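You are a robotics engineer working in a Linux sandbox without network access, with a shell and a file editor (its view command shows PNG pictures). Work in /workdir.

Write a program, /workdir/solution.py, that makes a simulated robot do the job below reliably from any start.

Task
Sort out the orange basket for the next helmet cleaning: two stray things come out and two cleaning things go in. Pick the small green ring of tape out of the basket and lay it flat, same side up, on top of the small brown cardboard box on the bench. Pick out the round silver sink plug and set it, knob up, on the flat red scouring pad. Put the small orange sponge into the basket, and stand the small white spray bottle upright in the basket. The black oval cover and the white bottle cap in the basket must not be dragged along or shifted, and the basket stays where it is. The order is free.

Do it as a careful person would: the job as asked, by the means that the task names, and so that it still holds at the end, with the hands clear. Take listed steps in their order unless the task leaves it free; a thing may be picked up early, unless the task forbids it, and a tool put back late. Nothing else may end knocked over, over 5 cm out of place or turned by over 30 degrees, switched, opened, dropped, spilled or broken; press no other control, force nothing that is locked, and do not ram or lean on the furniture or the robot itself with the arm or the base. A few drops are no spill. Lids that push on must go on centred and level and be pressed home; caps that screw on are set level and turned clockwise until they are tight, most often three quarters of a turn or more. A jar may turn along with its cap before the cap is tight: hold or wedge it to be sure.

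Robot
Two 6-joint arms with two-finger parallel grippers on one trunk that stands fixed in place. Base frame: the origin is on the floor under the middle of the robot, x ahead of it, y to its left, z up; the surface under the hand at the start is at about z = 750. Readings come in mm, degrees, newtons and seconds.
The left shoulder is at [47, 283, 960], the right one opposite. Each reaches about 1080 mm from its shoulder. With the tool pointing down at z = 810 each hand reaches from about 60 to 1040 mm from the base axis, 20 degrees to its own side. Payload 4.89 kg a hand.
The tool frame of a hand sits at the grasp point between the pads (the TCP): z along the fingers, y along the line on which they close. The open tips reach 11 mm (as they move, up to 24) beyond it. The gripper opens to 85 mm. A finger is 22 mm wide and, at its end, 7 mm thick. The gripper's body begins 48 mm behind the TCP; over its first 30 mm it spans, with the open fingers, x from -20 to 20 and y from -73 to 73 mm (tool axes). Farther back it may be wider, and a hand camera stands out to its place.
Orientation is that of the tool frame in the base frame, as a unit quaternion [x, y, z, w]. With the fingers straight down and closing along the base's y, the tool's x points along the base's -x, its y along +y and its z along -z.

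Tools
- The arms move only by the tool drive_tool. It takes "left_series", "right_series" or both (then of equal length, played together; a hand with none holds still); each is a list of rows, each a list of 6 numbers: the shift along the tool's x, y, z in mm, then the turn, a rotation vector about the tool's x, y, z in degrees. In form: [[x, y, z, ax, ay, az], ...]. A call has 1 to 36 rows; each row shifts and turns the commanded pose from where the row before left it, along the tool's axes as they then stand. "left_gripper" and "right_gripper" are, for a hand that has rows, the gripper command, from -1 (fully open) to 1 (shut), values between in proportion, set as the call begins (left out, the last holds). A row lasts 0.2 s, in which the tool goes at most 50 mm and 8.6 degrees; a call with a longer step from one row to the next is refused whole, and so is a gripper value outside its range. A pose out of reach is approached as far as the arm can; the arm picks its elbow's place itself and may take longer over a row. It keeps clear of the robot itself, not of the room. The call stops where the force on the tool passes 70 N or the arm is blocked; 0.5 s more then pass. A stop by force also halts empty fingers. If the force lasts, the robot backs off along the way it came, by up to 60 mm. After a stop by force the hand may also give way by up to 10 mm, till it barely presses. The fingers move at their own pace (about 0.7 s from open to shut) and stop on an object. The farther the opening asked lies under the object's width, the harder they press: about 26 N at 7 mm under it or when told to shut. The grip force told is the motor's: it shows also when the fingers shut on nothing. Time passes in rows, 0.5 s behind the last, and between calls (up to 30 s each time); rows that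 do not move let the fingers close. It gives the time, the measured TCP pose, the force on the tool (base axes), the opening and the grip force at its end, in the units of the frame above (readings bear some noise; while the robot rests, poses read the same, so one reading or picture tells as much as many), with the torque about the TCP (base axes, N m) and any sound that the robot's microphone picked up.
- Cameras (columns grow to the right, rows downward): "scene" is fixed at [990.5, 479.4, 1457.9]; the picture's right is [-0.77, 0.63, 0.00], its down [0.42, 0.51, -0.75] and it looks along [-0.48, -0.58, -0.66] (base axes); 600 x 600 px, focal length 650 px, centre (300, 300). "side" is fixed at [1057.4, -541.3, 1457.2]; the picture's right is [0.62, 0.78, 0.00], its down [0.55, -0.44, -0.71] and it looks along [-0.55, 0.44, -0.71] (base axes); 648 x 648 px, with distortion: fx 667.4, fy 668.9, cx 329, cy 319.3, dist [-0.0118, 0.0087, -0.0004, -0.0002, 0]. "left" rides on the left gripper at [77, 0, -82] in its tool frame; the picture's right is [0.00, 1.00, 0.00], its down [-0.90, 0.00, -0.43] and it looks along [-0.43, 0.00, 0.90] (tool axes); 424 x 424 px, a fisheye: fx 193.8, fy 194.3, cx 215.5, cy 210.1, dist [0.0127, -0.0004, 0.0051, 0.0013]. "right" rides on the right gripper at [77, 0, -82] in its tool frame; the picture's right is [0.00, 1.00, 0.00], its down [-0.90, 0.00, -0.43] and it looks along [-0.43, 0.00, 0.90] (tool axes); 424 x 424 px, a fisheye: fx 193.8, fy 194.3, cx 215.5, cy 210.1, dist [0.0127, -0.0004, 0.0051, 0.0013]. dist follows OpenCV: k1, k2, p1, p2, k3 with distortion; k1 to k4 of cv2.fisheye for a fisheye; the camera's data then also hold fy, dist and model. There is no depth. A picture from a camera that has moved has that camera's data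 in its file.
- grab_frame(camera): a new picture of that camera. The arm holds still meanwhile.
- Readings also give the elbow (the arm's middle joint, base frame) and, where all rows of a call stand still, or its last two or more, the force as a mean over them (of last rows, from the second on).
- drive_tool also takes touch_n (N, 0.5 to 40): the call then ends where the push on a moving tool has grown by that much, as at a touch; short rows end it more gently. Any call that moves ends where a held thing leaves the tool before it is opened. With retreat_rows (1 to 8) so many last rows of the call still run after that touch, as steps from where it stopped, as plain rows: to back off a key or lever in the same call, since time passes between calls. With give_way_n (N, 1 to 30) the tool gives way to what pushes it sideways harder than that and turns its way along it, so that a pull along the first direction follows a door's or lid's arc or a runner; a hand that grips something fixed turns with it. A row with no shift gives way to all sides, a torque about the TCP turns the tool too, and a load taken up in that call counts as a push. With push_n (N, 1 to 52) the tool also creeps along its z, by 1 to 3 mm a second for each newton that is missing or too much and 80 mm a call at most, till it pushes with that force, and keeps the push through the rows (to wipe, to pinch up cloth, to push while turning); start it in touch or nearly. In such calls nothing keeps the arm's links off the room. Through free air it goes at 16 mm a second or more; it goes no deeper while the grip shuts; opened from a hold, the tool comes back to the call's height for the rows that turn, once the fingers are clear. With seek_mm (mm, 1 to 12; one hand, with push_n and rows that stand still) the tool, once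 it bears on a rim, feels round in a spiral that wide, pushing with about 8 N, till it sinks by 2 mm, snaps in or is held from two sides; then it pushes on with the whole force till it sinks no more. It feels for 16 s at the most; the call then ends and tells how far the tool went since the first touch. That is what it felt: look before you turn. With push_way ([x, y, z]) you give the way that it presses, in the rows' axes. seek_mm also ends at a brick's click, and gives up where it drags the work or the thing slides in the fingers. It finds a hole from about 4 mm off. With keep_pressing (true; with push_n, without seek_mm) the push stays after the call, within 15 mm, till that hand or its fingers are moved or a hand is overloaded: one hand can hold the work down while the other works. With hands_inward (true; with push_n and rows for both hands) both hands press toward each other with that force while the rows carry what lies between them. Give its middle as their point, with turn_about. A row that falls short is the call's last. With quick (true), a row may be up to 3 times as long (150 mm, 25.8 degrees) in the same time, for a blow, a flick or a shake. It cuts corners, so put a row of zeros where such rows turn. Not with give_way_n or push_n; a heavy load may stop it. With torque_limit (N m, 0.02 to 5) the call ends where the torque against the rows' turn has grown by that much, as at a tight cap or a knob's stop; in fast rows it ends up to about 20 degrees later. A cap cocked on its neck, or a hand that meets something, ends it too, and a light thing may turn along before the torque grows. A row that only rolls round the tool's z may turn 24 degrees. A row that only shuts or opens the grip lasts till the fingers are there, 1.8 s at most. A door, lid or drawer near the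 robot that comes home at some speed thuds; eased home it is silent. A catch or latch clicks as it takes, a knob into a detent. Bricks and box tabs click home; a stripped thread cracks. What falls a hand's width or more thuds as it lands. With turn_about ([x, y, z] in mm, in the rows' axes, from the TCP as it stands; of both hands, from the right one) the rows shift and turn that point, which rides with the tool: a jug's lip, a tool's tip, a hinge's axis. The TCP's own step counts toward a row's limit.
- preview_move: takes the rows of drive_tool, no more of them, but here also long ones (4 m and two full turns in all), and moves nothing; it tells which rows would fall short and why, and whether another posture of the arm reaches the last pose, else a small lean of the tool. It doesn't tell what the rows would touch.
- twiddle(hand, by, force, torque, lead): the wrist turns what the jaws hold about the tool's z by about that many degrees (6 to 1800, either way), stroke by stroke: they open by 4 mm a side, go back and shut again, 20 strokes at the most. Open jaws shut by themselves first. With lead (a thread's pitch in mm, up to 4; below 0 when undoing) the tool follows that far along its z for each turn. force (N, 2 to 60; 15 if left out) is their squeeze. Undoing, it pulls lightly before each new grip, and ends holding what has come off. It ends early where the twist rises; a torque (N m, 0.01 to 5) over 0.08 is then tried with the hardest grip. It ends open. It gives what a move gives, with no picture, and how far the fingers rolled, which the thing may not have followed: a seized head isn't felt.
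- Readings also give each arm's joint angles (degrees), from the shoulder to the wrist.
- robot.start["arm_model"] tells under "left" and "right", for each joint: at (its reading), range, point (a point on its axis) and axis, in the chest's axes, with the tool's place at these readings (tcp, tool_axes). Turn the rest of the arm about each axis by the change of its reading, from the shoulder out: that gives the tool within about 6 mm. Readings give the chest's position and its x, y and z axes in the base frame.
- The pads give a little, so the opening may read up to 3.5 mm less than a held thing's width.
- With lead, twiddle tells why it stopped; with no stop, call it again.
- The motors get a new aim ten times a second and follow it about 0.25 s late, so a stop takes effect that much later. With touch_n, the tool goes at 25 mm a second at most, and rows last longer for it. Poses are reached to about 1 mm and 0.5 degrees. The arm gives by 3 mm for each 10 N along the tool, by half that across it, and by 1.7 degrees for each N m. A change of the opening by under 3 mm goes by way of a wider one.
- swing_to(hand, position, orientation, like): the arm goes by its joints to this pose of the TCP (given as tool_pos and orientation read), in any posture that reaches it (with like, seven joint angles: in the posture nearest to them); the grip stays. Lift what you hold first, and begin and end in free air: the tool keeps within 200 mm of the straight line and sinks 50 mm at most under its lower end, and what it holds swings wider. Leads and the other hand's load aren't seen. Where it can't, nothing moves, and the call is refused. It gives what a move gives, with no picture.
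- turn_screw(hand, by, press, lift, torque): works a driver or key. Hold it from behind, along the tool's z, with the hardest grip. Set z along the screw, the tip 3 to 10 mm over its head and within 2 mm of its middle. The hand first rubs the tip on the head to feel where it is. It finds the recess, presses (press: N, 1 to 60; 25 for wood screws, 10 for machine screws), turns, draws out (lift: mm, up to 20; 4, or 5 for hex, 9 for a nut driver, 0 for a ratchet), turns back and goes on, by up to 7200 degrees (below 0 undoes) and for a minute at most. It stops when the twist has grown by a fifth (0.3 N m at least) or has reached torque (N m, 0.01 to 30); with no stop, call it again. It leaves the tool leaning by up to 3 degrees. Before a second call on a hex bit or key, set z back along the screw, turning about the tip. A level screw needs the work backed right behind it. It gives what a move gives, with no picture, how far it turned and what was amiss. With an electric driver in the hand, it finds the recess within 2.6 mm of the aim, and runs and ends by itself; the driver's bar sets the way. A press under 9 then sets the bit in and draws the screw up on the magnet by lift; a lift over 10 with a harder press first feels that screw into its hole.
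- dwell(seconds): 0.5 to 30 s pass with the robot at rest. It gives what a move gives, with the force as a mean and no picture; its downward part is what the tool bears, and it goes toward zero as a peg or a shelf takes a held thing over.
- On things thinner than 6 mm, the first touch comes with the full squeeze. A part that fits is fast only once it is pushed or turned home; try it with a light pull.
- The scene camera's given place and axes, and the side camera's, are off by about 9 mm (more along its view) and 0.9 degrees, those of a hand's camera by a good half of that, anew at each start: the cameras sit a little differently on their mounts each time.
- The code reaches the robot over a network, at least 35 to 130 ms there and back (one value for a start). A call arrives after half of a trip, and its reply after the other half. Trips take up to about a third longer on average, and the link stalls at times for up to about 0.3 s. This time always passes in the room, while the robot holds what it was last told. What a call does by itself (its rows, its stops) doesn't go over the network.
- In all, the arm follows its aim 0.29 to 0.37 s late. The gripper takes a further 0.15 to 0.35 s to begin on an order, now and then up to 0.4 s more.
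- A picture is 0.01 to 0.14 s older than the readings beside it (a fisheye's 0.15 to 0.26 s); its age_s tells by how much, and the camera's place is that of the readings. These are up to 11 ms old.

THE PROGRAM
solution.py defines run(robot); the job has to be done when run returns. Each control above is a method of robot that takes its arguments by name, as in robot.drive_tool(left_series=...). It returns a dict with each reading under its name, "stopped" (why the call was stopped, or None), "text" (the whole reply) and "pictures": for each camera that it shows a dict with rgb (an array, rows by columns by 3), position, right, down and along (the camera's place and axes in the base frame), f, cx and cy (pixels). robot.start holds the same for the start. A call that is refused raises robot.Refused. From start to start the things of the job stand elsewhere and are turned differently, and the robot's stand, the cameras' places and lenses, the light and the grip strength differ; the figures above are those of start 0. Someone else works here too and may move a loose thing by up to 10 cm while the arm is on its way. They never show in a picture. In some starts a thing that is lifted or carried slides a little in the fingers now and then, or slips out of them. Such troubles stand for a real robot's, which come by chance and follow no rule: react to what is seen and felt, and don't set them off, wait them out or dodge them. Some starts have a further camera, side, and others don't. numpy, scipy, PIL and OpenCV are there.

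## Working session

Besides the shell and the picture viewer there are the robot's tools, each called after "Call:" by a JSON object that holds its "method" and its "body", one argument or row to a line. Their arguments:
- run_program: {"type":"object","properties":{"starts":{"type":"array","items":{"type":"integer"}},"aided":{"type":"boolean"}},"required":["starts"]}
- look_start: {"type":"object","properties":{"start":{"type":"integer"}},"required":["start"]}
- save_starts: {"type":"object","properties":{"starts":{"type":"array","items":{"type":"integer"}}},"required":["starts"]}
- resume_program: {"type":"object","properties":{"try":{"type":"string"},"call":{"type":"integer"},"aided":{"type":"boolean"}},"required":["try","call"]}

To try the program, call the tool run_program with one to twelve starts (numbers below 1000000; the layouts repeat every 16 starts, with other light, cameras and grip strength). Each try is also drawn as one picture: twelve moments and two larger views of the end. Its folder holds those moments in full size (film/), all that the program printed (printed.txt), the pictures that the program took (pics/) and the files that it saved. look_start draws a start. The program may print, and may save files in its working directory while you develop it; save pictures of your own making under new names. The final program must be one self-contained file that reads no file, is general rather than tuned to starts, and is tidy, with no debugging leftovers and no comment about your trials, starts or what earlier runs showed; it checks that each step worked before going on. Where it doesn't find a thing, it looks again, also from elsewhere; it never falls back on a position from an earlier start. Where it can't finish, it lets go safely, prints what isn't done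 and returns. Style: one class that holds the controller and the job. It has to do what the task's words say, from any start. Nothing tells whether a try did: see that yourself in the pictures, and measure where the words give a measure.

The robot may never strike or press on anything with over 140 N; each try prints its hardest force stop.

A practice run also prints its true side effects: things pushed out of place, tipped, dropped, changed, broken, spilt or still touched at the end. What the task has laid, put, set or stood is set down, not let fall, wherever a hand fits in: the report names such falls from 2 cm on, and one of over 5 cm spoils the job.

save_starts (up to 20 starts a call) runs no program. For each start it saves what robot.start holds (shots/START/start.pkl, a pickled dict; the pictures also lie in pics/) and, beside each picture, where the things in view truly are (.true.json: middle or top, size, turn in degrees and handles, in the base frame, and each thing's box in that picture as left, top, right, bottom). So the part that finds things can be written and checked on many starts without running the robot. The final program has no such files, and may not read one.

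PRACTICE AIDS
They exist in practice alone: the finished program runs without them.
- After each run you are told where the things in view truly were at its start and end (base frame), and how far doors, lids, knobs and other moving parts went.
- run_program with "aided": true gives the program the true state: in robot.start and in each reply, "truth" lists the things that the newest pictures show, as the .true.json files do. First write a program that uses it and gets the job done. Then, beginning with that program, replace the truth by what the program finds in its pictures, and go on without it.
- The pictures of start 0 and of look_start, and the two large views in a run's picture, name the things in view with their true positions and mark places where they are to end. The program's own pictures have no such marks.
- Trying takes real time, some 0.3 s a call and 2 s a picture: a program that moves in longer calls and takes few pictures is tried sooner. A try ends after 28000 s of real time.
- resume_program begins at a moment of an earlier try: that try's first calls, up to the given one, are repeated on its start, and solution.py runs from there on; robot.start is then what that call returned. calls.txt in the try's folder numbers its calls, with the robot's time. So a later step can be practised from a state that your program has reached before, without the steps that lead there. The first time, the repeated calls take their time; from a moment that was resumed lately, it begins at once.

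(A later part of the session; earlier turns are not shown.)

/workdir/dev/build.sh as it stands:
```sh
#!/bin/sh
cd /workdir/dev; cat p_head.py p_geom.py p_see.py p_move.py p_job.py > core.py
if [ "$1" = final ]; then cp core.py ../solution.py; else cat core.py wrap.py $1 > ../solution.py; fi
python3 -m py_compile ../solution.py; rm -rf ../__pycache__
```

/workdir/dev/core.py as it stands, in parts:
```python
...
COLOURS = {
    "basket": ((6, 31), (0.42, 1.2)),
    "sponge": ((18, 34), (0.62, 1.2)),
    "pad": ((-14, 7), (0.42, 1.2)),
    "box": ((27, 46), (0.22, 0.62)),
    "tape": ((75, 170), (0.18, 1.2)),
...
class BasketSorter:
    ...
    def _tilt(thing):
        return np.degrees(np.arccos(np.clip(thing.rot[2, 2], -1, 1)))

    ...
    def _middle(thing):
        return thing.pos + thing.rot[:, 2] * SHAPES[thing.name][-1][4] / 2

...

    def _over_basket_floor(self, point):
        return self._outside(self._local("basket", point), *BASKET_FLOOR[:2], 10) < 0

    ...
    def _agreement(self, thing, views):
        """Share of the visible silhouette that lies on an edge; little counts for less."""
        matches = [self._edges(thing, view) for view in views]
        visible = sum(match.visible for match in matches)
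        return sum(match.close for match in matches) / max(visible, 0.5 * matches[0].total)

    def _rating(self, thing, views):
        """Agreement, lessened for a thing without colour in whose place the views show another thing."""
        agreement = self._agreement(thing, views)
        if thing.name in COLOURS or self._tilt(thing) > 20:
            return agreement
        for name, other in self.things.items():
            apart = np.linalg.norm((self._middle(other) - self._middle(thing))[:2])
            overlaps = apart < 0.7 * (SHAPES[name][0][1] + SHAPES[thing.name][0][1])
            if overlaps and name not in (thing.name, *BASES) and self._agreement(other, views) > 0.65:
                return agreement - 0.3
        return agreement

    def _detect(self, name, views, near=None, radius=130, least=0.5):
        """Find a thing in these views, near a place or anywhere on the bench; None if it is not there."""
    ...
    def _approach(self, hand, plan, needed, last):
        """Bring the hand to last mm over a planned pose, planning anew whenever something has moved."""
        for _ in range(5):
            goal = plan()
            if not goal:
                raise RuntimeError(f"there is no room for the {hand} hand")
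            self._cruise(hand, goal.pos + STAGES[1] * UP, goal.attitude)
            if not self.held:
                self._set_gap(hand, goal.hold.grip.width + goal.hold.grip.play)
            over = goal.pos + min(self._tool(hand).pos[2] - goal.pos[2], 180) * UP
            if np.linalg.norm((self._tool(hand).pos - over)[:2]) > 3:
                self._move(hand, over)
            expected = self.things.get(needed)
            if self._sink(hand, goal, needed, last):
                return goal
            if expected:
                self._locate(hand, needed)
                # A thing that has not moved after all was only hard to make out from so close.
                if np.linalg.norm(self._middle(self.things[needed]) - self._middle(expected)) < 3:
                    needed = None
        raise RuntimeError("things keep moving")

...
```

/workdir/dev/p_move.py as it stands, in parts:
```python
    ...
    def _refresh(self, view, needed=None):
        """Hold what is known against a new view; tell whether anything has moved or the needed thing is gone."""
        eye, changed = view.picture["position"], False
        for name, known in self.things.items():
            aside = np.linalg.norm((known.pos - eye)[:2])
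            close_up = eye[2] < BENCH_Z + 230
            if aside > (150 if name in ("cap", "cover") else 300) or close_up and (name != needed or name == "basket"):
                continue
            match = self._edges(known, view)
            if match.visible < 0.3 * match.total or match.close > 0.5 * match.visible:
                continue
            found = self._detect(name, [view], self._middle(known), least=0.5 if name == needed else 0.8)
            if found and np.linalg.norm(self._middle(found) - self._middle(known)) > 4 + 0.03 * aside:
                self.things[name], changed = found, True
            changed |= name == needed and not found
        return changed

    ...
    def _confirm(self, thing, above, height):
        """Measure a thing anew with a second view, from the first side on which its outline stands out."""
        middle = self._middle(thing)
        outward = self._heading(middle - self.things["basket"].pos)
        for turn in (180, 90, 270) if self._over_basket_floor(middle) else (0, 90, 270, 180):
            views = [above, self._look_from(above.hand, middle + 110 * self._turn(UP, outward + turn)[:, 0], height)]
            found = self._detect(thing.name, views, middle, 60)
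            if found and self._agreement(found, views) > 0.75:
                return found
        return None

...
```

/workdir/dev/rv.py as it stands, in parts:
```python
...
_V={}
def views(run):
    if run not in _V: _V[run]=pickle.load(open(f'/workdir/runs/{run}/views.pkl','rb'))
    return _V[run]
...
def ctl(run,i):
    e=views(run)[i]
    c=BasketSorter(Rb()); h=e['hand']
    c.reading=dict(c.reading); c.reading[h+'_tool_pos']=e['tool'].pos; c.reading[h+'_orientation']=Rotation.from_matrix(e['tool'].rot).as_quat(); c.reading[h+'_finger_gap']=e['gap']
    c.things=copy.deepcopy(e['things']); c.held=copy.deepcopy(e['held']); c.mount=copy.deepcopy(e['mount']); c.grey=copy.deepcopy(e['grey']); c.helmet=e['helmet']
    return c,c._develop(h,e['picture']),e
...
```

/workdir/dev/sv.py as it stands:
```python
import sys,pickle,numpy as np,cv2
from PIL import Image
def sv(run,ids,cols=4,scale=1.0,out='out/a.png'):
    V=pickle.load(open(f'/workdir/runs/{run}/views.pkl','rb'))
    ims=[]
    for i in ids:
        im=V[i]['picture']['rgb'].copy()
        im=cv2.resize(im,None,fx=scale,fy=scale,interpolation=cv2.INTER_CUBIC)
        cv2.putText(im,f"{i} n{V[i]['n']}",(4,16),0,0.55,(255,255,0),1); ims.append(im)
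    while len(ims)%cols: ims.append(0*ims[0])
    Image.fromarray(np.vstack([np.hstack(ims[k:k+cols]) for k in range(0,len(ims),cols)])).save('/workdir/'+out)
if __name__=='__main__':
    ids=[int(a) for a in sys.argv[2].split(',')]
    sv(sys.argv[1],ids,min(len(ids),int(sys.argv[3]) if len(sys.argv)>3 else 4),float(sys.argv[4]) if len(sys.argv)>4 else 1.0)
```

Call:
{"method": "run_program", "body": {
  "starts": [208,112,113,114,115,116,117,118,126,129],
  "aided": true
}}

```text
start 208: the program ran to its end; ended at 316 s after 141 calls; force stops 0; side effects: none; picture: runs/015_start208/film.png
truly, at the start (base frame, mm): insulating tape middle [581.0, 69.0, 763.0], turned 0.0 degrees; pivot kit box middle [721.0, -378.0, 770.0], turned 18.0 degrees; plug middle [696.0, 78.0, 767.0], turned 0.0 degrees; scouring pad middle [514.0, -200.0, 755.0], turned 31.0 degrees; orange applicator sponge middle [520.0, 300.0, 762.0]; basket top [611.0, 69.0, 754.0], turned 90.0 degrees; small white spray bottle middle [412.0, 209.0, 816.0], turned -175.0 degrees; spare pivot cover middle [513.0, 68.0, 758.0], turned 91.0 degrees; yellow oil bottle cap middle [637.0, 84.0, 763.0], turned 0.0 degrees; spray button middle [412.0, 209.0, 894.0], slid to -0.0 (shut 0.0, open 5.0); orange basket middle [611.0, 69.0, 815.0], turned 90.0 degrees; grey helmet visor middle [838.0, 343.0, 860.0], turned to -0.0 degrees (shut 0.0, open 75.0); grey helmet middle [838.0, 428.0, 879.0], turned 0.0 degrees; chin strap ring middle [901.0, 295.0, 755.0], turned -90.0 degrees
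truly, at the end (base frame, mm): insulating tape middle [721.0, -378.0, 799.0], turned 69.0 degrees; pivot kit box middle [721.0, -378.0, 770.0], turned 18.0 degrees; plug middle [515.0, -199.0, 772.0], turned -5.0 degrees; scouring pad middle [514.0, -200.0, 754.0], turned 31.0 degrees; orange applicator sponge middle [582.0, 67.0, 766.0]; basket top [611.0, 69.0, 754.0], turned 90.0 degrees; small white spray bottle middle [688.0, 70.0, 820.0], turned 172.0 degrees; spare pivot cover middle [513.0, 70.0, 758.0], turned 91.0 degrees; yellow oil bottle cap middle [637.0, 85.0, 763.0], turned 0.0 degrees
truly, parts that move: spray button slides from 0 (shut) to 5 (open) mm: -0 at the start, -0 to -0 on the way, -0 at the end; grey helmet visor turns from 0 (shut) to 75 (open) degrees: -0 at the start, -0 to -0 on the way, -0 at the end; white helmet visor turns from 0 (shut) to 75 (open) degrees: -0 at the start, -0 to -0 on the way, -0 at the end; black and yellow helmet visor turns from 0 (shut) to 75 (open) degrees: -0 at the start, -0 to -0 on the way, -0 at the end

start 112: the program ran to its end; ended at 316 s after 140 calls; force stops 0; side effects: none; picture: runs/015_start112/film.png
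truly, at the start (base frame, mm): insulating tape middle [581.0, 69.0, 763.0], turned 0.0 degrees; pivot kit box middle [721.0, -378.0, 770.0], turned 18.0 degrees; plug middle [696.0, 78.0, 767.0], turned 0.0 degrees; scouring pad middle [514.0, -200.0, 755.0], turned 31.0 degrees; orange applicator sponge middle [520.0, 300.0, 762.0]; basket top [611.0, 69.0, 754.0], turned 90.0 degrees; small white spray bottle middle [412.0, 209.0, 816.0], turned -175.0 degrees; spare pivot cover middle [513.0, 68.0, 758.0], turned 91.0 degrees; yellow oil bottle cap middle [637.0, 84.0, 763.0], turned 0.0 degrees; spray button middle [412.0, 209.0, 894.0], slid to -0.0 (shut 0.0, open 5.0); orange basket middle [611.0, 69.0, 815.0], turned 90.0 degrees; grey helmet visor middle [838.0, 343.0, 860.0], turned to -0.0 degrees (shut 0.0, open 75.0); grey helmet middle [838.0, 428.0, 879.0], turned 0.0 degrees
truly, at the end (base frame, mm): insulating tape middle [722.0, -379.0, 799.0], turned 74.0 degrees; pivot kit box middle [721.0, -378.0, 770.0], turned 18.0 degrees; plug middle [515.0, -199.0, 772.0], turned 5.0 degrees; scouring pad middle [515.0, -200.0, 754.0], turned 31.0 degrees; orange applicator sponge middle [582.0, 69.0, 766.0]; basket top [611.0, 69.0, 754.0], turned 90.0 degrees; small white spray bottle middle [691.0, 70.0, 820.0], turned 177.0 degrees; spare pivot cover middle [513.0, 68.0, 758.0], turned 91.0 degrees; yellow oil bottle cap middle [637.0, 84.0, 763.0], turned 0.0 degrees
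truly, parts that move: spray button slides from 0 (shut) to 5 (open) mm: -0 at the start, -0 to -0 on the way, -0 at the end; grey helmet visor turns from 0 (shut) to 75 (open) degrees: -0 at the start, -0 to -0 on the way, -0 at the end; white helmet visor turns from 0 (shut) to 75 (open) degrees: -0 at the start, -0 to -0 on the way, -0 at the end; black and yellow helmet visor turns from 0 (shut) to 75 (open) degrees: -0 at the start, -0 to -0 on the way, -0 at the end

start 113: the program ran to its end; ended at 312 s after 142 calls; force stops 0; side effects: none; picture: runs/015_start113/film.png
truly, at the start (base frame, mm): insulating tape middle [621.0, -98.0, 763.0], turned -162.0 degrees; pivot kit box middle [791.0, -386.0, 770.0], turned 28.0 degrees; plug middle [515.0, -142.0, 767.0], turned -162.0 degrees; scouring pad middle [524.0, -496.0, 755.0], turned 86.0 degrees; orange applicator sponge middle [570.0, 200.0, 762.0]; basket top [593.0, -107.0, 754.0], turned -72.0 degrees; small white spray bottle middle [866.0, 14.0, 816.0], turned 33.0 degrees; spare pivot cover middle [686.0, -76.0, 758.0], turned -71.0 degrees; yellow oil bottle cap middle [573.0, -130.0, 763.0], turned -162.0 degrees; grey helmet visor middle [888.0, 243.0, 860.0], turned to -0.0 degrees (shut 0.0, open 75.0); spray button middle [866.0, 14.0, 894.0], slid to -0.0 (shut 0.0, open 5.0); grey helmet middle [888.0, 328.0, 879.0], turned 0.0 degrees; orange basket middle [593.0, -107.0, 815.0], turned -72.0 degrees; chin strap ring middle [951.0, 195.0, 755.0], turned -90.0 degrees; grey buffing cloth middle [967.0, -454.0, 759.0], its own corners [[920.0, -338.0, 758.0], [998.0, -556.0, 767.0], [929.0, -532.0, 761.0], [1011.0, -321.0, 774.0]], 50% lying open; yellow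 polishing cloth middle [949.0, -267.0, 754.0], its own corners [[868.0, -225.0, 753.0], [897.0, -229.0, 753.0], [1028.0, -264.0, 757.0], [1005.0, -213.0, 758.0]], 59% lying open
truly, at the end (base frame, mm): insulating tape middle [791.0, -386.0, 799.0], turned -97.0 degrees; pivot kit box middle [791.0, -386.0, 770.0], turned 28.0 degrees; plug middle [525.0, -496.0, 772.0], turned -103.0 degrees; scouring pad middle [524.0, -496.0, 754.0], turned 86.0 degrees; orange applicator sponge middle [621.0, -97.0, 766.0]; basket top [593.0, -107.0, 754.0], turned -72.0 degrees; small white spray bottle middle [561.0, -75.0, 820.0], turned 35.0 degrees; spare pivot cover middle [686.0, -76.0, 758.0], turned -71.0 degrees; yellow oil bottle cap middle [573.0, -129.0, 763.0], turned -162.0 degrees
truly, parts that move: grey helmet visor turns from 0 (shut) to 75 (open) degrees: -0 at the start, -0 to -0 on the way, -0 at the end; spray button slides from 0 (shut) to 5 (open) mm: -0 at the start, -0 to -0 on the way, -0 at the end; white helmet visor turns from 0 (shut) to 75 (open) degrees: -0 at the start, -0 to -0 on the way, -0 at the end; black and yellow helmet visor turns from 0 (shut) to 75 (open) degrees: -0 at the start, -0 to -0 on the way, -0 at the end; grey helmet right vent slider slides from 0 (shut) to 9 (open) mm: -0 at the start, -0 to -0 on the way, -0 at the end

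start 114: the program ran to its end; ended at 309 s after 139 calls; force stops 0; side effects: none; picture: runs/015_start114/film.png
truly, at the start (base frame, mm): insulating tape middle [551.0, 101.0, 763.0], turned -180.0 degrees; pivot kit box middle [531.0, -197.0, 770.0], turned 61.0 degrees; plug middle [436.0, 92.0, 767.0], turned -180.0 degrees; scouring pad middle [471.0, -418.0, 754.0], turned -128.0 degrees; orange applicator sponge middle [470.0, 250.0, 762.0]; basket top [521.0, 101.0, 754.0], turned -90.0 degrees; small white spray bottle middle [585.0, 263.0, 816.0], turned -180.0 degrees; spare pivot cover middle [619.0, 101.0, 758.0], turned -89.0 degrees; yellow oil bottle cap middle [495.0, 86.0, 763.0], turned -180.0 degrees; spray button middle [585.0, 263.0, 894.0], slid to -0.0 (shut 0.0, open 5.0); grey helmet middle [788.0, 378.0, 879.0], turned 0.0 degrees; grey helmet visor middle [788.0, 293.0, 860.0], turned to -0.0 degrees (shut 0.0, open 75.0); paper cup middle [814.0, -77.0, 778.0], turned -90.0 degrees; orange basket middle [521.0, 101.0, 815.0], turned -90.0 degrees; yellow polishing cloth middle [849.0, -217.0, 754.0], its own corners [[768.0, -175.0, 753.0], [797.0, -179.0, 753.0], [928.0, -214.0, 757.0], [905.0, -163.0, 758.0]], 59% lying open; white helmet visor middle [946.0, -86.0, 850.0], turned to -0.0 degrees (shut 0.0, open 75.0)
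truly, at the end (base frame, mm): insulating tape middle [530.0, -198.0, 799.0], turned 116.0 degrees; pivot kit box middle [531.0, -197.0, 770.0], turned 61.0 degrees; plug middle [469.0, -420.0, 772.0], turned 83.0 degrees; scouring pad middle [471.0, -419.0, 754.0], turned -128.0 degrees; orange applicator sponge middle [534.0, 93.0, 766.0]; basket top [521.0, 101.0, 754.0], turned -90.0 degrees; small white spray bottle middle [474.0, 136.0, 820.0], turned -10.0 degrees; spare pivot cover middle [619.0, 101.0, 758.0], turned -89.0 degrees; yellow oil bottle cap middle [493.0, 88.0, 763.0], turned 176.0 degrees
truly, parts that move: spray button slides from 0 (shut) to 5 (open) mm: -0 at the start, -0 to -0 on the way, -0 at the end; grey helmet visor turns from 0 (shut) to 75 (open) degrees: -0 at the start, -0 to -0 on the way, -0 at the end; white helmet visor turns from 0 (shut) to 75 (open) degrees: -0 at the start, -0 to -0 on the way, -0 at the end; grey helmet right vent slider slides from 0 (shut) to 9 (open) mm: -0 at the start, -0 to -0 on the way, -0 at the end; red helmet visor turns from 0 (shut) to 75 (open) degrees: 39.6 at the start, 39.6 to 39.6 on the way, 39.6 at the end; black and yellow helmet visor turns from 0 (shut) to 75 (open) degrees: -0 at the start, -0 to -0 on the way, -0 at the end

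start 115: the program ran to its end; ended at 306 s after 142 calls; force stops 0; side effects: none; picture: runs/015_start115/film.png
truly, at the start (base frame, mm): insulating tape middle [591.0, 44.0, 763.0], turned 24.0 degrees; pivot kit box middle [741.0, -258.0, 770.0], turned -153.0 degrees; plug middle [692.0, 98.0, 767.0], turned 24.0 degrees; scouring pad middle [583.0, -195.0, 755.0], turned 170.0 degrees; orange applicator sponge middle [520.0, 300.0, 762.0]; basket top [618.0, 56.0, 754.0], turned 114.0 degrees; small white spray bottle middle [444.0, 301.0, 816.0], turned 153.0 degrees; spare pivot cover middle [528.0, 16.0, 758.0], turned 115.0 degrees; yellow oil bottle cap middle [636.0, 80.0, 763.0], turned 24.0 degrees; spray button middle [444.0, 301.0, 894.0], slid to -0.0 (shut 0.0, open 5.0); orange basket middle [618.0, 56.0, 815.0], turned 114.0 degrees; yellow polishing cloth middle [899.0, -167.0, 754.0], its own corners [[818.0, -125.0, 753.0], [847.0, -129.0, 753.0], [978.0, -164.0, 757.0], [955.0, -113.0, 758.0]], 59% lying open; grey helmet visor middle [838.0, 343.0, 860.0], turned to -0.0 degrees (shut 0.0, open 75.0); paper cup middle [864.0, -27.0, 778.0], turned -90.0 degrees; grey buffing cloth middle [917.0, -354.0, 759.0], its own corners [[870.0, -238.0, 758.0], [948.0, -456.0, 767.0], [879.0, -432.0, 761.0], [961.0, -221.0, 774.0]], 50% lying open; grey helmet middle [838.0, 428.0, 879.0], turned 0.0 degrees
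truly, at the end (base frame, mm): insulating tape middle [740.0, -259.0, 799.0], turned 84.0 degrees; pivot kit box middle [741.0, -258.0, 770.0], turned -153.0 degrees; plug middle [583.0, -194.0, 772.0], turned 21.0 degrees; scouring pad middle [583.0, -195.0, 754.0], turned 170.0 degrees; orange applicator sponge middle [604.0, 24.0, 766.0]; basket top [617.0, 56.0, 754.0], turned 114.0 degrees; small white spray bottle middle [695.0, 60.0, 820.0], turned 118.0 degrees; spare pivot cover middle [528.0, 17.0, 758.0], turned 115.0 degrees; yellow oil bottle cap middle [635.0, 81.0, 763.0], turned 24.0 degrees
truly, parts that move: spray button slides from 0 (shut) to 5 (open) mm: -0 at the start, -0 to -0 on the way, -0 at the end; grey helmet visor turns from 0 (shut) to 75 (open) degrees: -0 at the start, -0 to -0 on the way, -0 at the end; white helmet visor turns from 0 (shut) to 75 (open) degrees: -0 at the start, -0 to -0 on the way, -0 at the end

start 116: the program ran to its end; ended at 352 s after 160 calls; force stops 0; side effects: none; picture: runs/015_start116/film.png
truly, at the start (base frame, mm): insulating tape middle [513.0, 44.0, 763.0], turned 87.0 degrees; pivot kit box middle [767.0, -356.0, 770.0], turned -111.0 degrees; plug middle [511.0, 159.0, 767.0], turned 87.0 degrees; scouring pad middle [569.0, -411.0, 755.0], turned -178.0 degrees; orange applicator sponge middle [520.0, 300.0, 762.0]; basket top [515.0, 74.0, 754.0], turned 177.0 degrees; small white spray bottle middle [753.0, 94.0, 816.0], turned 88.0 degrees; spare pivot cover middle [510.0, -24.0, 758.0], turned 178.0 degrees; yellow oil bottle cap middle [501.0, 101.0, 763.0], turned 87.0 degrees; grey helmet visor middle [838.0, 343.0, 860.0], turned to -0.0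 degrees (shut 0.0, open 75.0); grey helmet right vent slider middle [784.0, 531.0, 957.0], slid to -0.0 (shut 0.0, open 9.0); grey helmet middle [838.0, 428.0, 879.0], turned 0.0 degrees; spray button middle [753.0, 94.0, 894.0], slid to -0.0 (shut 0.0, open 5.0); grey buffing cloth middle [917.0, -354.0, 759.0], its own corners [[870.0, -238.0, 758.0], [948.0, -456.0, 767.0], [879.0, -432.0, 761.0], [961.0, -221.0, 774.0]], 50% lying open; yellow polishing cloth middle [899.0, -167.0, 754.0], its own corners [[818.0, -125.0, 753.0], [847.0, -129.0, 753.0], [978.0, -164.0, 757.0], [955.0, -113.0, 758.0]], 59% lying open; chin strap ring middle [901.0, 295.0, 755.0], turned -90.0 degrees
truly, at the end (base frame, mm): insulating tape middle [765.0, -356.0, 799.0], turned 122.0 degrees; pivot kit box middle [767.0, -356.0, 770.0], turned -111.0 degrees; plug middle [568.0, -410.0, 772.0], turned 71.0 degrees; scouring pad middle [569.0, -411.0, 754.0], turned -178.0 degrees; orange applicator sponge middle [514.0, 45.0, 766.0]; basket top [515.0, 74.0, 754.0], turned 177.0 degrees; small white spray bottle middle [547.0, 142.0, 820.0], turned 45.0 degrees; spare pivot cover middle [510.0, -24.0, 758.0], turned 178.0 degrees; yellow oil bottle cap middle [502.0, 101.0, 763.0], turned 87.0 degrees
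truly, parts that move: grey helmet visor turns from 0 (shut) to 75 (open) degrees: -0 at the start, -0 to -0 on the way, -0 at the end; grey helmet right vent slider slides from 0 (shut) to 9 (open) mm: -0 at the start, -0 to -0 on the way, -0 at the end; spray button slides from 0 (shut) to 5 (open) mm: -0 at the start, -0 to -0 on the way, -0 at the end; white helmet visor turns from 0 (shut) to 75 (open) degrees: -0 at the start, -0 to -0 on the way, -0 at the end; white helmet left vent slider slides from 0 (shut) to 9 (open) mm: -0 at the start, -0 to -0 on the way, -0 at the end; black and yellow helmet visor turns from 0 (shut) to 75 (open) degrees: -0 at the start, -0 to -0 on the way, -0 at the end; white helmet right vent slider slides from 0 (shut) to 9 (open) mm: -0 at the start, -0 to -0 on the way, -0 at the end
Trouble with the bottle: the bottle slipped out of the fingers.

start 117: the program ran to its end; ended at 305 s after 140 calls; force stops 0; side effects: none; picture: runs/015_start117/film.png
truly, at the start (base frame, mm): insulating tape middle [539.0, 63.0, 763.0], turned -31.0 degrees; pivot kit box middle [612.0, -251.0, 770.0], turned 39.0 degrees; plug middle [642.0, 12.0, 767.0], turned -31.0 degrees; scouring pad middle [409.0, -295.0, 755.0], turned 39.0 degrees; orange applicator sponge middle [470.0, 300.0, 762.0]; basket top [565.0, 48.0, 754.0], turned 59.0 degrees; small white spray bottle middle [651.0, 245.0, 816.0], turned -88.0 degrees; spare pivot cover middle [481.0, 98.0, 758.0], turned 60.0 degrees; yellow oil bottle cap middle [595.0, 47.0, 763.0], turned -31.0 degrees; grey helmet right vent slider middle [734.0, 531.0, 957.0], slid to -0.0 (shut 0.0, open 9.0); spray button middle [651.0, 245.0, 894.0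], slid to -0.0 (shut 0.0, open 5.0); grey helmet middle [788.0, 428.0, 879.0], turned 0.0 degrees; grey helmet visor middle [788.0, 343.0, 860.0], turned to -0.0 degrees (shut 0.0, open 75.0); chin strap ring middle [851.0, 295.0, 755.0], turned -90.0 degrees; orange basket middle [565.0, 48.0, 815.0], turned 59.0 degrees; yellow polishing cloth middle [849.0, -167.0, 754.0], its own corners [[768.0, -125.0, 753.0], [797.0, -129.0, 753.0], [928.0, -164.0, 757.0], [905.0, -113.0, 758.0]], 59% lying open
truly, at the end (base frame, mm): insulating tape middle [612.0, -252.0, 799.0], turned -84.0 degrees; pivot kit box middle [612.0, -251.0, 770.0], turned 39.0 degrees; plug middle [407.0, -294.0, 772.0], turned -57.0 degrees; scouring pad middle [409.0, -295.0, 754.0], turned 39.0 degrees; orange applicator sponge middle [539.0, 65.0, 766.0]; basket top [565.0, 48.0, 754.0], turned 59.0 degrees; small white spray bottle middle [625.0, 3.0, 820.0], turned -128.0 degrees; spare pivot cover middle [481.0, 98.0, 758.0], turned 60.0 degrees; yellow oil bottle cap middle [595.0, 47.0, 763.0], turned -31.0 degrees
truly, parts that move: grey helmet right vent slider slides from 0 (shut) to 9 (open) mm: -0 at the start, -0 to -0 on the way, -0 at the end; spray button slides from 0 (shut) to 5 (open) mm: -0 at the start, -0 to -0 on the way, -0 at the end; grey helmet visor turns from 0 (shut) to 75 (open) degrees: -0 at the start, -0 to -0 on the way, -0 at the end; red helmet visor turns from 0 (shut) to 75 (open) degrees: 39.6 at the start, 39.6 to 39.6 on the way, 39.6 at the end; white helmet visor turns from 0 (shut) to 75 (open) degrees: -0 at the start, -0 to -0 on the way, -0 at the end; black and yellow helmet visor turns from 0 (shut) to 75 (open) degrees: -0 at the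 start, -0 to -0 on the way, -0 at the end

start 118: the program ran to its end; ended at 315 s after 140 calls; force stops 0; side effects: none; picture: runs/015_start118/film.png
truly, at the start (base frame, mm): insulating tape middle [524.0, -118.0, 763.0], turned 23.0 degrees; pivot kit box middle [692.0, -355.0, 770.0], turned 165.0 degrees; plug middle [627.0, -65.0, 767.0], turned 23.0 degrees; scouring pad middle [554.0, -405.0, 755.0], turned 100.0 degrees; orange applicator sponge middle [470.0, 250.0, 762.0]; basket top [552.0, -106.0, 754.0], turned 113.0 degrees; small white spray bottle middle [704.0, 93.0, 816.0], turned -144.0 degrees; spare pivot cover middle [462.0, -144.0, 758.0], turned 114.0 degrees; yellow oil bottle cap middle [570.0, -82.0, 763.0], turned 23.0 degrees; spray button middle [704.0, 93.0, 894.0], slid to -0.0 (shut 0.0, open 5.0); orange basket middle [552.0, -106.0, 815.0], turned 113.0 degrees; grey helmet visor middle [788.0, 293.0, 860.0], turned to -0.0 degrees (shut 0.0, open 75.0); grey buffing cloth middle [867.0, -404.0, 759.0], its own corners [[820.0, -288.0, 758.0], [898.0, -506.0, 767.0], [830.0, -482.0, 761.0], [911.0, -271.0, 774.0]], 50% lying open; grey helmet middle [788.0, 379.0, 879.0], turned 0.0 degrees; grey helmet right vent slider middle [734.0, 481.0, 957.0], slid to -0.0 (shut 0.0, open 9.0); paper cup middle [814.0, -77.0, 778.0], turned -90.0 degrees
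truly, at the end (base frame, mm): insulating tape middle [691.0, -357.0, 799.0], turned 39.0 degrees; pivot kit box middle [692.0, -355.0, 770.0], turned 165.0 degrees; plug middle [553.0, -406.0, 772.0], turned 26.0 degrees; scouring pad middle [554.0, -405.0, 754.0], turned 100.0 degrees; orange applicator sponge middle [522.0, -117.0, 766.0]; basket top [552.0, -106.0, 754.0], turned 113.0 degrees; small white spray bottle middle [626.0, -74.0, 820.0], turned -90.0 degrees; spare pivot cover middle [462.0, -144.0, 758.0], turned 114.0 degrees; yellow oil bottle cap middle [570.0, -82.0, 763.0], turned 23.0 degrees
truly, parts that move: spray button slides from 0 (shut) to 5 (open) mm: -0 at the start, -0 to -0 on the way, -0 at the end; grey helmet visor turns from 0 (shut) to 75 (open) degrees: -0 at the start, -0 to -0 on the way, -0 at the end; grey helmet right vent slider slides from 0 (shut) to 9 (open) mm: -0 at the start, -0 to -0 on the way, -0 at the end; red helmet visor turns from 0 (shut) to 75 (open) degrees: 39.6 at the start, 39.6 to 39.6 on the way, 39.6 at the end; white helmet visor turns from 0 (shut) to 75 (open) degrees: -0 at the start, -0 to -0 on the way, -0 at the end; black and yellow helmet visor turns from 0 (shut) to 75 (open) degrees: -0 at the start, -0 to -0 on the way, -0 at the end

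start 126: the program ran to its end; ended at 348 s after 145 calls; force stops 0; side effects: none; picture: runs/015_start126/film.png
truly, at the start (base frame, mm): insulating tape middle [491.0, -29.0, 763.0], turned 15.0 degrees; pivot kit box middle [667.0, -349.0, 770.0], turned 150.0 degrees; plug middle [600.0, 10.0, 767.0], turned 15.0 degrees; scouring pad middle [492.0, -265.0, 755.0], turned -156.0 degrees; orange applicator sponge middle [520.0, 250.0, 762.0]; basket top [520.0, -21.0, 754.0], turned 105.0 degrees; small white spray bottle middle [430.0, 193.0, 816.0], turned -111.0 degrees; spare pivot cover middle [426.0, -47.0, 758.0], turned 106.0 degrees; yellow oil bottle cap middle [541.0, 0.0, 763.0], turned 15.0 degrees; spray button middle [430.0, 193.0, 894.0], slid to -0.0 (shut 0.0, open 5.0); grey helmet visor middle [838.0, 293.0, 860.0], turned to -0.0 degrees (shut 0.0, open 75.0); orange basket middle [520.0, -21.0, 815.0], turned 105.0 degrees; grey helmet right vent slider middle [784.0, 481.0, 957.0], slid to -0.0 (shut 0.0, open 9.0); grey helmet middle [838.0, 378.0, 879.0], turned 0.0 degrees; yellow polishing cloth middle [899.0, -217.0, 754.0], its own corners [[818.0, -175.0, 753.0], [847.0, -179.0, 753.0], [978.0, -214.0, 757.0], [955.0, -163.0, 758.0]], 59% lying open; chin strap ring middle [901.0, 245.0, 755.0], turned -90.0 degrees
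truly, at the end (base frame, mm): insulating tape middle [668.0, -352.0, 799.0], turned 19.0 degrees; pivot kit box middle [667.0, -349.0, 770.0], turned 150.0 degrees; plug middle [497.0, -264.0, 772.0], turned 9.0 degrees; scouring pad middle [492.0, -265.0, 754.0], turned -156.0 degrees; orange applicator sponge middle [492.0, -27.0, 766.0]; basket top [519.0, -20.0, 754.0], turned 106.0 degrees; small white spray bottle middle [594.0, 9.0, 820.0], turned -83.0 degrees; spare pivot cover middle [425.0, -47.0, 758.0], turned 106.0 degrees; yellow oil bottle cap middle [541.0, 1.0, 763.0], turned 16.0 degrees
truly, parts that move: spray button slides from 0 (shut) to 5 (open) mm: -0 at the start, -0 to -0 on the way, -0 at the end; grey helmet visor turns from 0 (shut) to 75 (open) degrees: -0 at the start, -0 to -0 on the way, -0 at the end; grey helmet right vent slider slides from 0 (shut) to 9 (open) mm: -0 at the start, -0 to -0 on the way, -0 at the end; white helmet visor turns from 0 (shut) to 75 (open) degrees: -0 at the start, -0 to -0 on the way, -0 at the end; black and yellow helmet visor turns from 0 (shut) to 75 (open) degrees: -0 at the start, -0 to -0 on the way, -0 at the end

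start 129: the program ran to its end; ended at 347 s after 158 calls; force stops 0; side effects: none; picture: runs/015_start129/film.png
truly, at the start (base frame, mm): insulating tape middle [621.0, -98.0, 763.0], turned -162.0 degrees; pivot kit box middle [791.0, -386.0, 770.0], turned 28.0 degrees; plug middle [515.0, -142.0, 767.0], turned -162.0 degrees; scouring pad middle [524.0, -496.0, 755.0], turned 86.0 degrees; orange applicator sponge middle [570.0, 200.0, 762.0]; basket top [593.0, -107.0, 754.0], turned -72.0 degrees; small white spray bottle middle [866.0, 14.0, 816.0], turned 33.0 degrees; spare pivot cover middle [686.0, -76.0, 758.0], turned -71.0 degrees; yellow oil bottle cap middle [573.0, -130.0, 763.0], turned -162.0 degrees; orange basket middle [593.0, -107.0, 815.0], turned -72.0 degrees; spray button middle [866.0, 14.0, 894.0], slid to -0.0 (shut 0.0, open 5.0); grey buffing cloth middle [967.0, -454.0, 759.0], its own corners [[920.0, -338.0, 758.0], [998.0, -556.0, 767.0], [929.0, -532.0, 761.0], [1011.0, -321.0, 774.0]], 50% lying open; grey helmet visor middle [888.0, 243.0, 860.0], turned to -0.0 degrees (shut 0.0, open 75.0); yellow polishing cloth middle [949.0, -267.0, 754.0], its own corners [[868.0, -225.0, 753.0], [897.0, -229.0, 753.0], [1028.0, -264.0, 757.0], [1005.0, -213.0, 758.0]], 59% lying open
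truly, at the end (base frame, mm): insulating tape middle [790.0, -386.0, 799.0], turned -108.0 degrees; pivot kit box middle [791.0, -386.0, 770.0], turned 28.0 degrees; plug middle [524.0, -498.0, 772.0], turned -102.0 degrees; scouring pad middle [524.0, -496.0, 754.0], turned 86.0 degrees; orange applicator sponge middle [623.0, -98.0, 766.0]; basket top [593.0, -106.0, 754.0], turned -72.0 degrees; small white spray bottle middle [564.0, -80.0, 820.0], turned 28.0 degrees; spare pivot cover middle [686.0, -76.0, 758.0], turned -71.0 degrees; yellow oil bottle cap middle [573.0, -129.0, 763.0], turned -162.0 degrees
truly, parts that move: spray button slides from 0 (shut) to 5 (open) mm: -0 at the start, -0 to -0 on the way, -0 at the end; grey helmet visor turns from 0 (shut) to 75 (open) degrees: -0 at the start, -0 to -0 on the way, -0 at the end; grey helmet right vent slider slides from 0 (shut) to 9 (open) mm: -0 at the start, -0 to -0 on the way, -0 at the end; grey helmet left vent slider slides from 0 (shut) to 9 (open) mm: -0 at the start, -0 to -0 on the way, -0 at the end; white helmet visor turns from 0 (shut) to 75 (open) degrees: -0 at the start, -0 to -0 on the way, -0 at the end; white helmet left vent slider slides from 0 (shut) to 9 (open) mm: -0 at the start, -0 to -0 on the way, -0 at the end; black and yellow helmet visor turns from 0 (shut) to 75 (open) degrees: -0 at the start, -0 to -0 on the way, -0 at the end; white helmet right vent slider slides from 0 (shut) to 9 (open) mm: -0 at the start, -0 to -0 on the way, -0 at the end
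```

```bash
cd /workdir/dev; ./an.sh 015
```

```text
112  27:bottle:None 48:plug:err1/0.75 57:plug:err4/0.57 87:bottle:None 99:bottle:err1/0.72
113  22:bottle:err2/0.79 57:plug:err4/0.82 103:bottle:err1/0.79
114  87:slid-sponge-19 97:moved-cap-3 118:basket:err2/0.74
115  91:cover:None
116  88:slid-sponge-16 115:TROUBLE ('the bottle slipped out of the fingers') 117:moved-bottle-87
117  48:plug:err1/0.76 115:slid-bottle-20
118  
126  24:bottle:None 48:bottle:None 57:plug:err4/0.7 100:bottle:None
129  101:bottle:err131/0.85 103:bottle:err138/0.52 105:bottle:None 107:bottle:err167/0.51 109:bottle:err128/0.56 111:bottle:None 114:bottle:err50/0.69 118:bottle:err0/0.79
208  27:bottle:None 38:moved-cover-2 48:plug:err2/0.74 88:bottle:None 100:bottle:err0/0.7 116:slid-bottle-8
```

```bash
cd /workdir/dev; grep "detect bottle" ../runs/015_start129/dev.txt | head -1 | cut -c1-120;  awk '/TRANSFER \(.bottle/{f=1} f' ../runs/015_start129/dev.txt | grep -E "look|detect bottle|TROUBLE" | cut -c1-120 | awk '/look/{l=$4" "$5" "$6" "$7" "$8" "$9; next} {$1="";$2="";print l,"|",$0}' | sed 's/detect bottle//; s/tilt//; s/err.*\])//' | head -12; python3 sv.py 015_start129 $(awk '/TRANSFER \(.bottle/{f=1} f' ../runs/015_start129/dev.txt | grep look | awk '{print $4}' | sed -n '1p;6p;8p' | paste -sd,) 3 1.1
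```

```text
22 62.3 detect bottle ([864.0, 13.9, 750.0], 32, 'tilt', 0, 'err', [-2.0, -0.1]) 0.81
34 right [ 705. -72. 1149.] |    ([922.2, 190.2, 765.2], 70, '', 55, ' 0.85
35 right [ 668. -21. 1151.] |    ([882.0, 212.4, 768.5], 104, '', 90, ' 0.52
36 right [ 654. -18. 1150.] |    None None
37 right [ 617. 45. 1148.] |    ([922.3, 171.4, 750.0], -70, '', 0, ' 0.51
38 right [ 704. -86. 1151.] |    ([924.3, 196.8, 768.5], 85, '', 90, ' 0.56
39 right [ 662. -27. 1150.] |    None None
40 right [ 676. -4. 1121.] |    ([850.5, 10.6, 768.5], 11, '', 90, ' 0.69
41 right [ 712. -84. 1149.] |    ([863.7, 12.6, 750.0], 4, '', 0, ' 0.83
42 right [ 705. -73. 1150.] |    ([866.3, 14.0, 750.0], -15, '', 0, ' 0.79
43 right [ 701. -82. 1149.] |    ([866.2, 14.1, 750.0], -7, '', 0, ' 0.81
51 right [ 564. -81. 1151.] |    ([563.8, -80.3, 754.0], 11, '', 0, ' 1.0
52 right [ 646. -154. 1149.] |    ([564.1, -80.5, 754.0], 28, '', 0, ' 0.93
```

View /workdir/out/a.png

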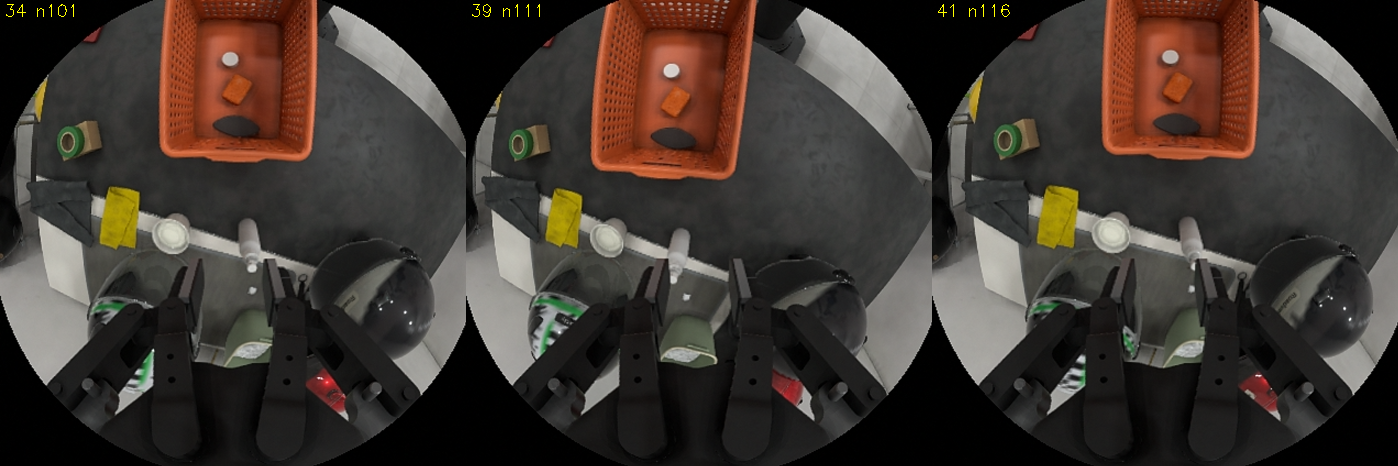

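```bash
cd /workdir/dev; export OMP_NUM_THREADS=1 OPENBLAS_NUM_THREADS=1; cp core.py /tmp/core_old.py; python3 - <<'E'
def rep(f,a,b):
    s=open(f).read(); assert a in s,a; open(f,'w').write(s.replace(a,b))
rep('p_see.py','''        """Agreement, lessened for a thing without colour in whose place the views show another thing."""
        agreement = self._agreement(thing, views)
        if thing.name in COLOURS or self._tilt(thing) > 20:
            return agreement
''','''        """Agreement, lessened for a fallen thing, and for one without colour where the views show another."""
        agreement = self._agreement(thing, views)
        if self._tilt(thing) > 20:
            return agreement - 0.1
        if thing.name in COLOURS:
            return agreement
''')
rep('p_move.py','''            if found and self._agreement(found, views) > 0.75:
''','''            if found and self._agreement(found, views) > (0.6 if self._unmoved(found, 6) else 0.75):
''')
rep('p_geom.py','''    def _over_basket_floor(self, point):''','''    def _unmoved(self, thing, within):
        """Whether a thing that was just seen is where it was known to be."""
        known = self.things.get(thing.name)
        return known is not None and np.linalg.norm(self._middle(thing) - self._middle(known)) < within

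    def _over_basket_floor(self, point):''')
rep('p_move.py','''            if found and np.linalg.norm(self._middle(found) - self._middle(known)) > 4 + 0.03 * aside:
''','''            if found and not self._unmoved(found, 4 + 0.03 * aside):
''')
rep('p_job.py','''                if np.linalg.norm(self._middle(self.things[needed]) - self._middle(expected)) < 3:
''','''                if self._unmoved(expected, 3):
''')
rep('p_geom.py','"""Whether a thing that was just seen is where it was known to be."""','"""Whether a sighting of a thing agrees with where it is known to be."""')
E
./build.sh; cat > b2.py <<'E'
"""bottle detection: survey pairs and single near views, old core vs new"""
import sys,glob,rv,collections
from rv import *
ns={}; exec(open('/tmp/core_old.py').read(),ns); CL={'old':ns['BasketSorter'],'new':BasketSorter}
C=collections.Counter()
for d in sorted(glob.glob('../runs/0[01][0-9]_start*/views.pkl')):
    run=d.split('/')[2]
    if run[:3] not in sys.argv[1].split(','): continue
    V=views(run); st=int(run.split('start')[1]); k=next(i for i,e in enumerate(V) if 'box' in e['things'])
    jobs=[('survey',k,[0,1],None)]; n=0
    for i in range(k,len(V)):
        e=V[i]; T=e['truth'].get('bottle'); eye=e['picture']['position']
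        if T and not e['held'] and eye[2]>1100 and np.linalg.norm(eye[:2]-T['centre'][:2])<260 and (st%16 in(0,1,14) and T['centre'][2]<818 or (T.get('tilt') or 0)>20) and n<8:
            jobs.append(('lying' if T.get('tilt',0)>20 else 'up',i,[i],np.array(T['centre']))); n+=1
    for kind,i,ids,near in jobs:
        c,_,e=ctl(run,i); vs=[ctl(run,j)[1] for j in ids]; T=next((V[j]['truth']['bottle'] for j in ids+list(range(2,9)) if 'bottle' in V[j]['truth']),None)
        c.things.pop('bottle',None)
        for name,K in CL.items():
            c.__class__=K; t=c._detect('bottle',vs,near,160)
            err=np.linalg.norm((t.pos+66*t.rot[:,2])[:2]-T['centre'][:2]) if t else None
            r='none' if t is None else 'ok' if err<10 else 'wrong'; C[kind,name,r]+=1
            if r!='ok' and name=='new': print(run,kind,i,r,err and round(err),t and (round(c._tilt(t)),round(float(c._agreement(t,vs)),2)),flush=True)
    rv._V.clear()
print(sorted(C.items()))
E
timeout 570 python3 b2.py 007,009,011,012,015
```

```text
[(('lying', 'new', 'ok'), 41), (('lying', 'old', 'ok'), 41), (('survey', 'new', 'ok'), 38), (('survey', 'old', 'ok'), 38), (('up', 'new', 'ok'), 24), (('up', 'old', 'ok'), 21), (('up', 'old', 'wrong'), 3)]
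```

```bash
cd /workdir/dev; awk '$1>=84 && $1<=97' ../runs/015_start114/dev.txt | cut -c1-150; python3 sv.py 015_start114 $(awk '$1>=84 && $1<=97' ../runs/015_start114/dev.txt | grep look | awk '{print $4}' | tail -3 | paste -sd,) 3 1.0
```

```text
84 194.1   drive l 6 {} [468.3, 256.1, 799.7] gap 12.7 20.1 F [-0.3, -1.0, -0.2] 
84 196.0 PLAN left basket ([544.4, 100.9, 780.5], [0.0, -18.0], 14.0, 'basket') 0.1
85 196.0   drive l 10 {} [466.9, 255.7, 962.0] gap 6.3 6.0 F [0.1, 0.4, 0.0] 
86 198.8   drive l 23 {} [547.1, 102.0, 938.2] gap 2.1 20.5 F [0.1, -0.6, -0.2] 
87 204.1 TRUTH slid sponge [ -0.1   1.9 -18.7] tilt None
87 204.1 look 30 left [448. 102. 993.]
88 204.1   drive l 8 {'touch_n': 5} [543.1, 100.0, 872.0] gap 2.1 20.8 F [-0.1, 0.6, -0.3] 
89 207.7 TRUTH slid sponge [  0.8   2.  -18.5] tilt None
89 207.7 look 31 left [444. 100. 926.]
90 207.7   drive l 7 {'touch_n': 5} [544.5, 101.5, 815.3] gap 2.1 21.2 F [0.2, 0.0, -0.3] 
91 210.9 TRUTH slid sponge [  0.4   1.5 -18.8] tilt None
91 210.9 look 32 left [445. 102. 870.]
92 210.9   drive l 31 {'touch_n': 3} [543.6, 100.7, 798.8] gap 2.1 20.3 F [-0.4, -0.1, 2.2] stopped in row 11 (left hand): the force on the tool chang
93 213.7   drive l 6 {'left_gripper': -0.53} [543.3, 100.7, 798.3] gap 64.5 0.0 F [1.1, -0.3, 0.3] 
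94 216.4   drive l 7 {} [544.3, 100.5, 829.8] gap 64.8 0.0 F [-0.1, 0.2, 0.7] 
95 218.4   drive l 7 {} [544.5, 100.7, 940.0] gap 64.8 0.0 F [0.3, 0.4, 0.8] 
96 220.6   drive l 7 {} [622.6, 73.3, 947.6] gap 64.8 0.0 F [-0.4, -0.1, 0.0] 
97 222.6 TRUTH moved cap [495.0, 86.0, 763.0] -> [493.0, 88.0, 763.0] tilt 0
97 222.6 look 33 left [ 549.   99. 1030.]
97 222.6 detect sponge ([531.9, 93.1, 754.0], 135, 'tilt', 0, 'err', [-2.1, 0.1]) 1.0
97 222.6 detect cap ([491.3, 87.8, 754.0], -20, 'tilt', 0, 'err', [-1.7, -0.2]) 0.89
97 222.6 DONE ('sponge', 6) True
97 222.6 TRANSFER ('bottle', 6)
```

View /workdir/out/a.png

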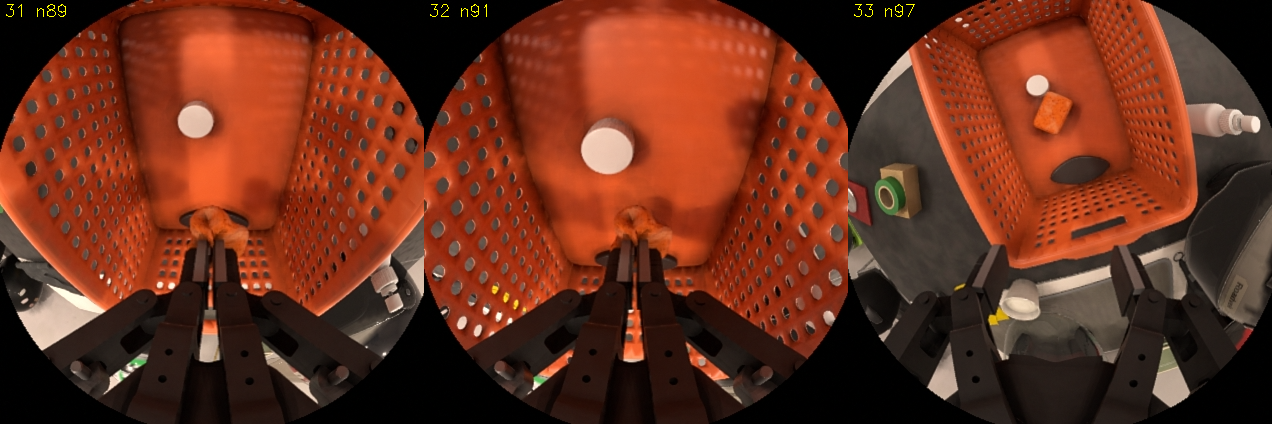

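```bash
cd /workdir/dev; export OMP_NUM_THREADS=1 OPENBLAS_NUM_THREADS=1; for s in 1 6; do python3 mock.py $s 2>&1 | tail -1; done; ./build.sh final; cp ../solution.py final_b.py; awk 'length>120{print FILENAME": "FNR": "length}' ../solution.py; grep -c "Dev\|pickle\|open(" ../solution.py
```

```text
1 {'tape': True, 'plug': True, 'sponge': True, 'bottle': True} minroom [ 0.5 25. ] calls 91 t 17
6 {'tape': True, 'plug': True, 'sponge': True, 'bottle': True} minroom [ 0.5 25. ] calls 90 t 16
0
```

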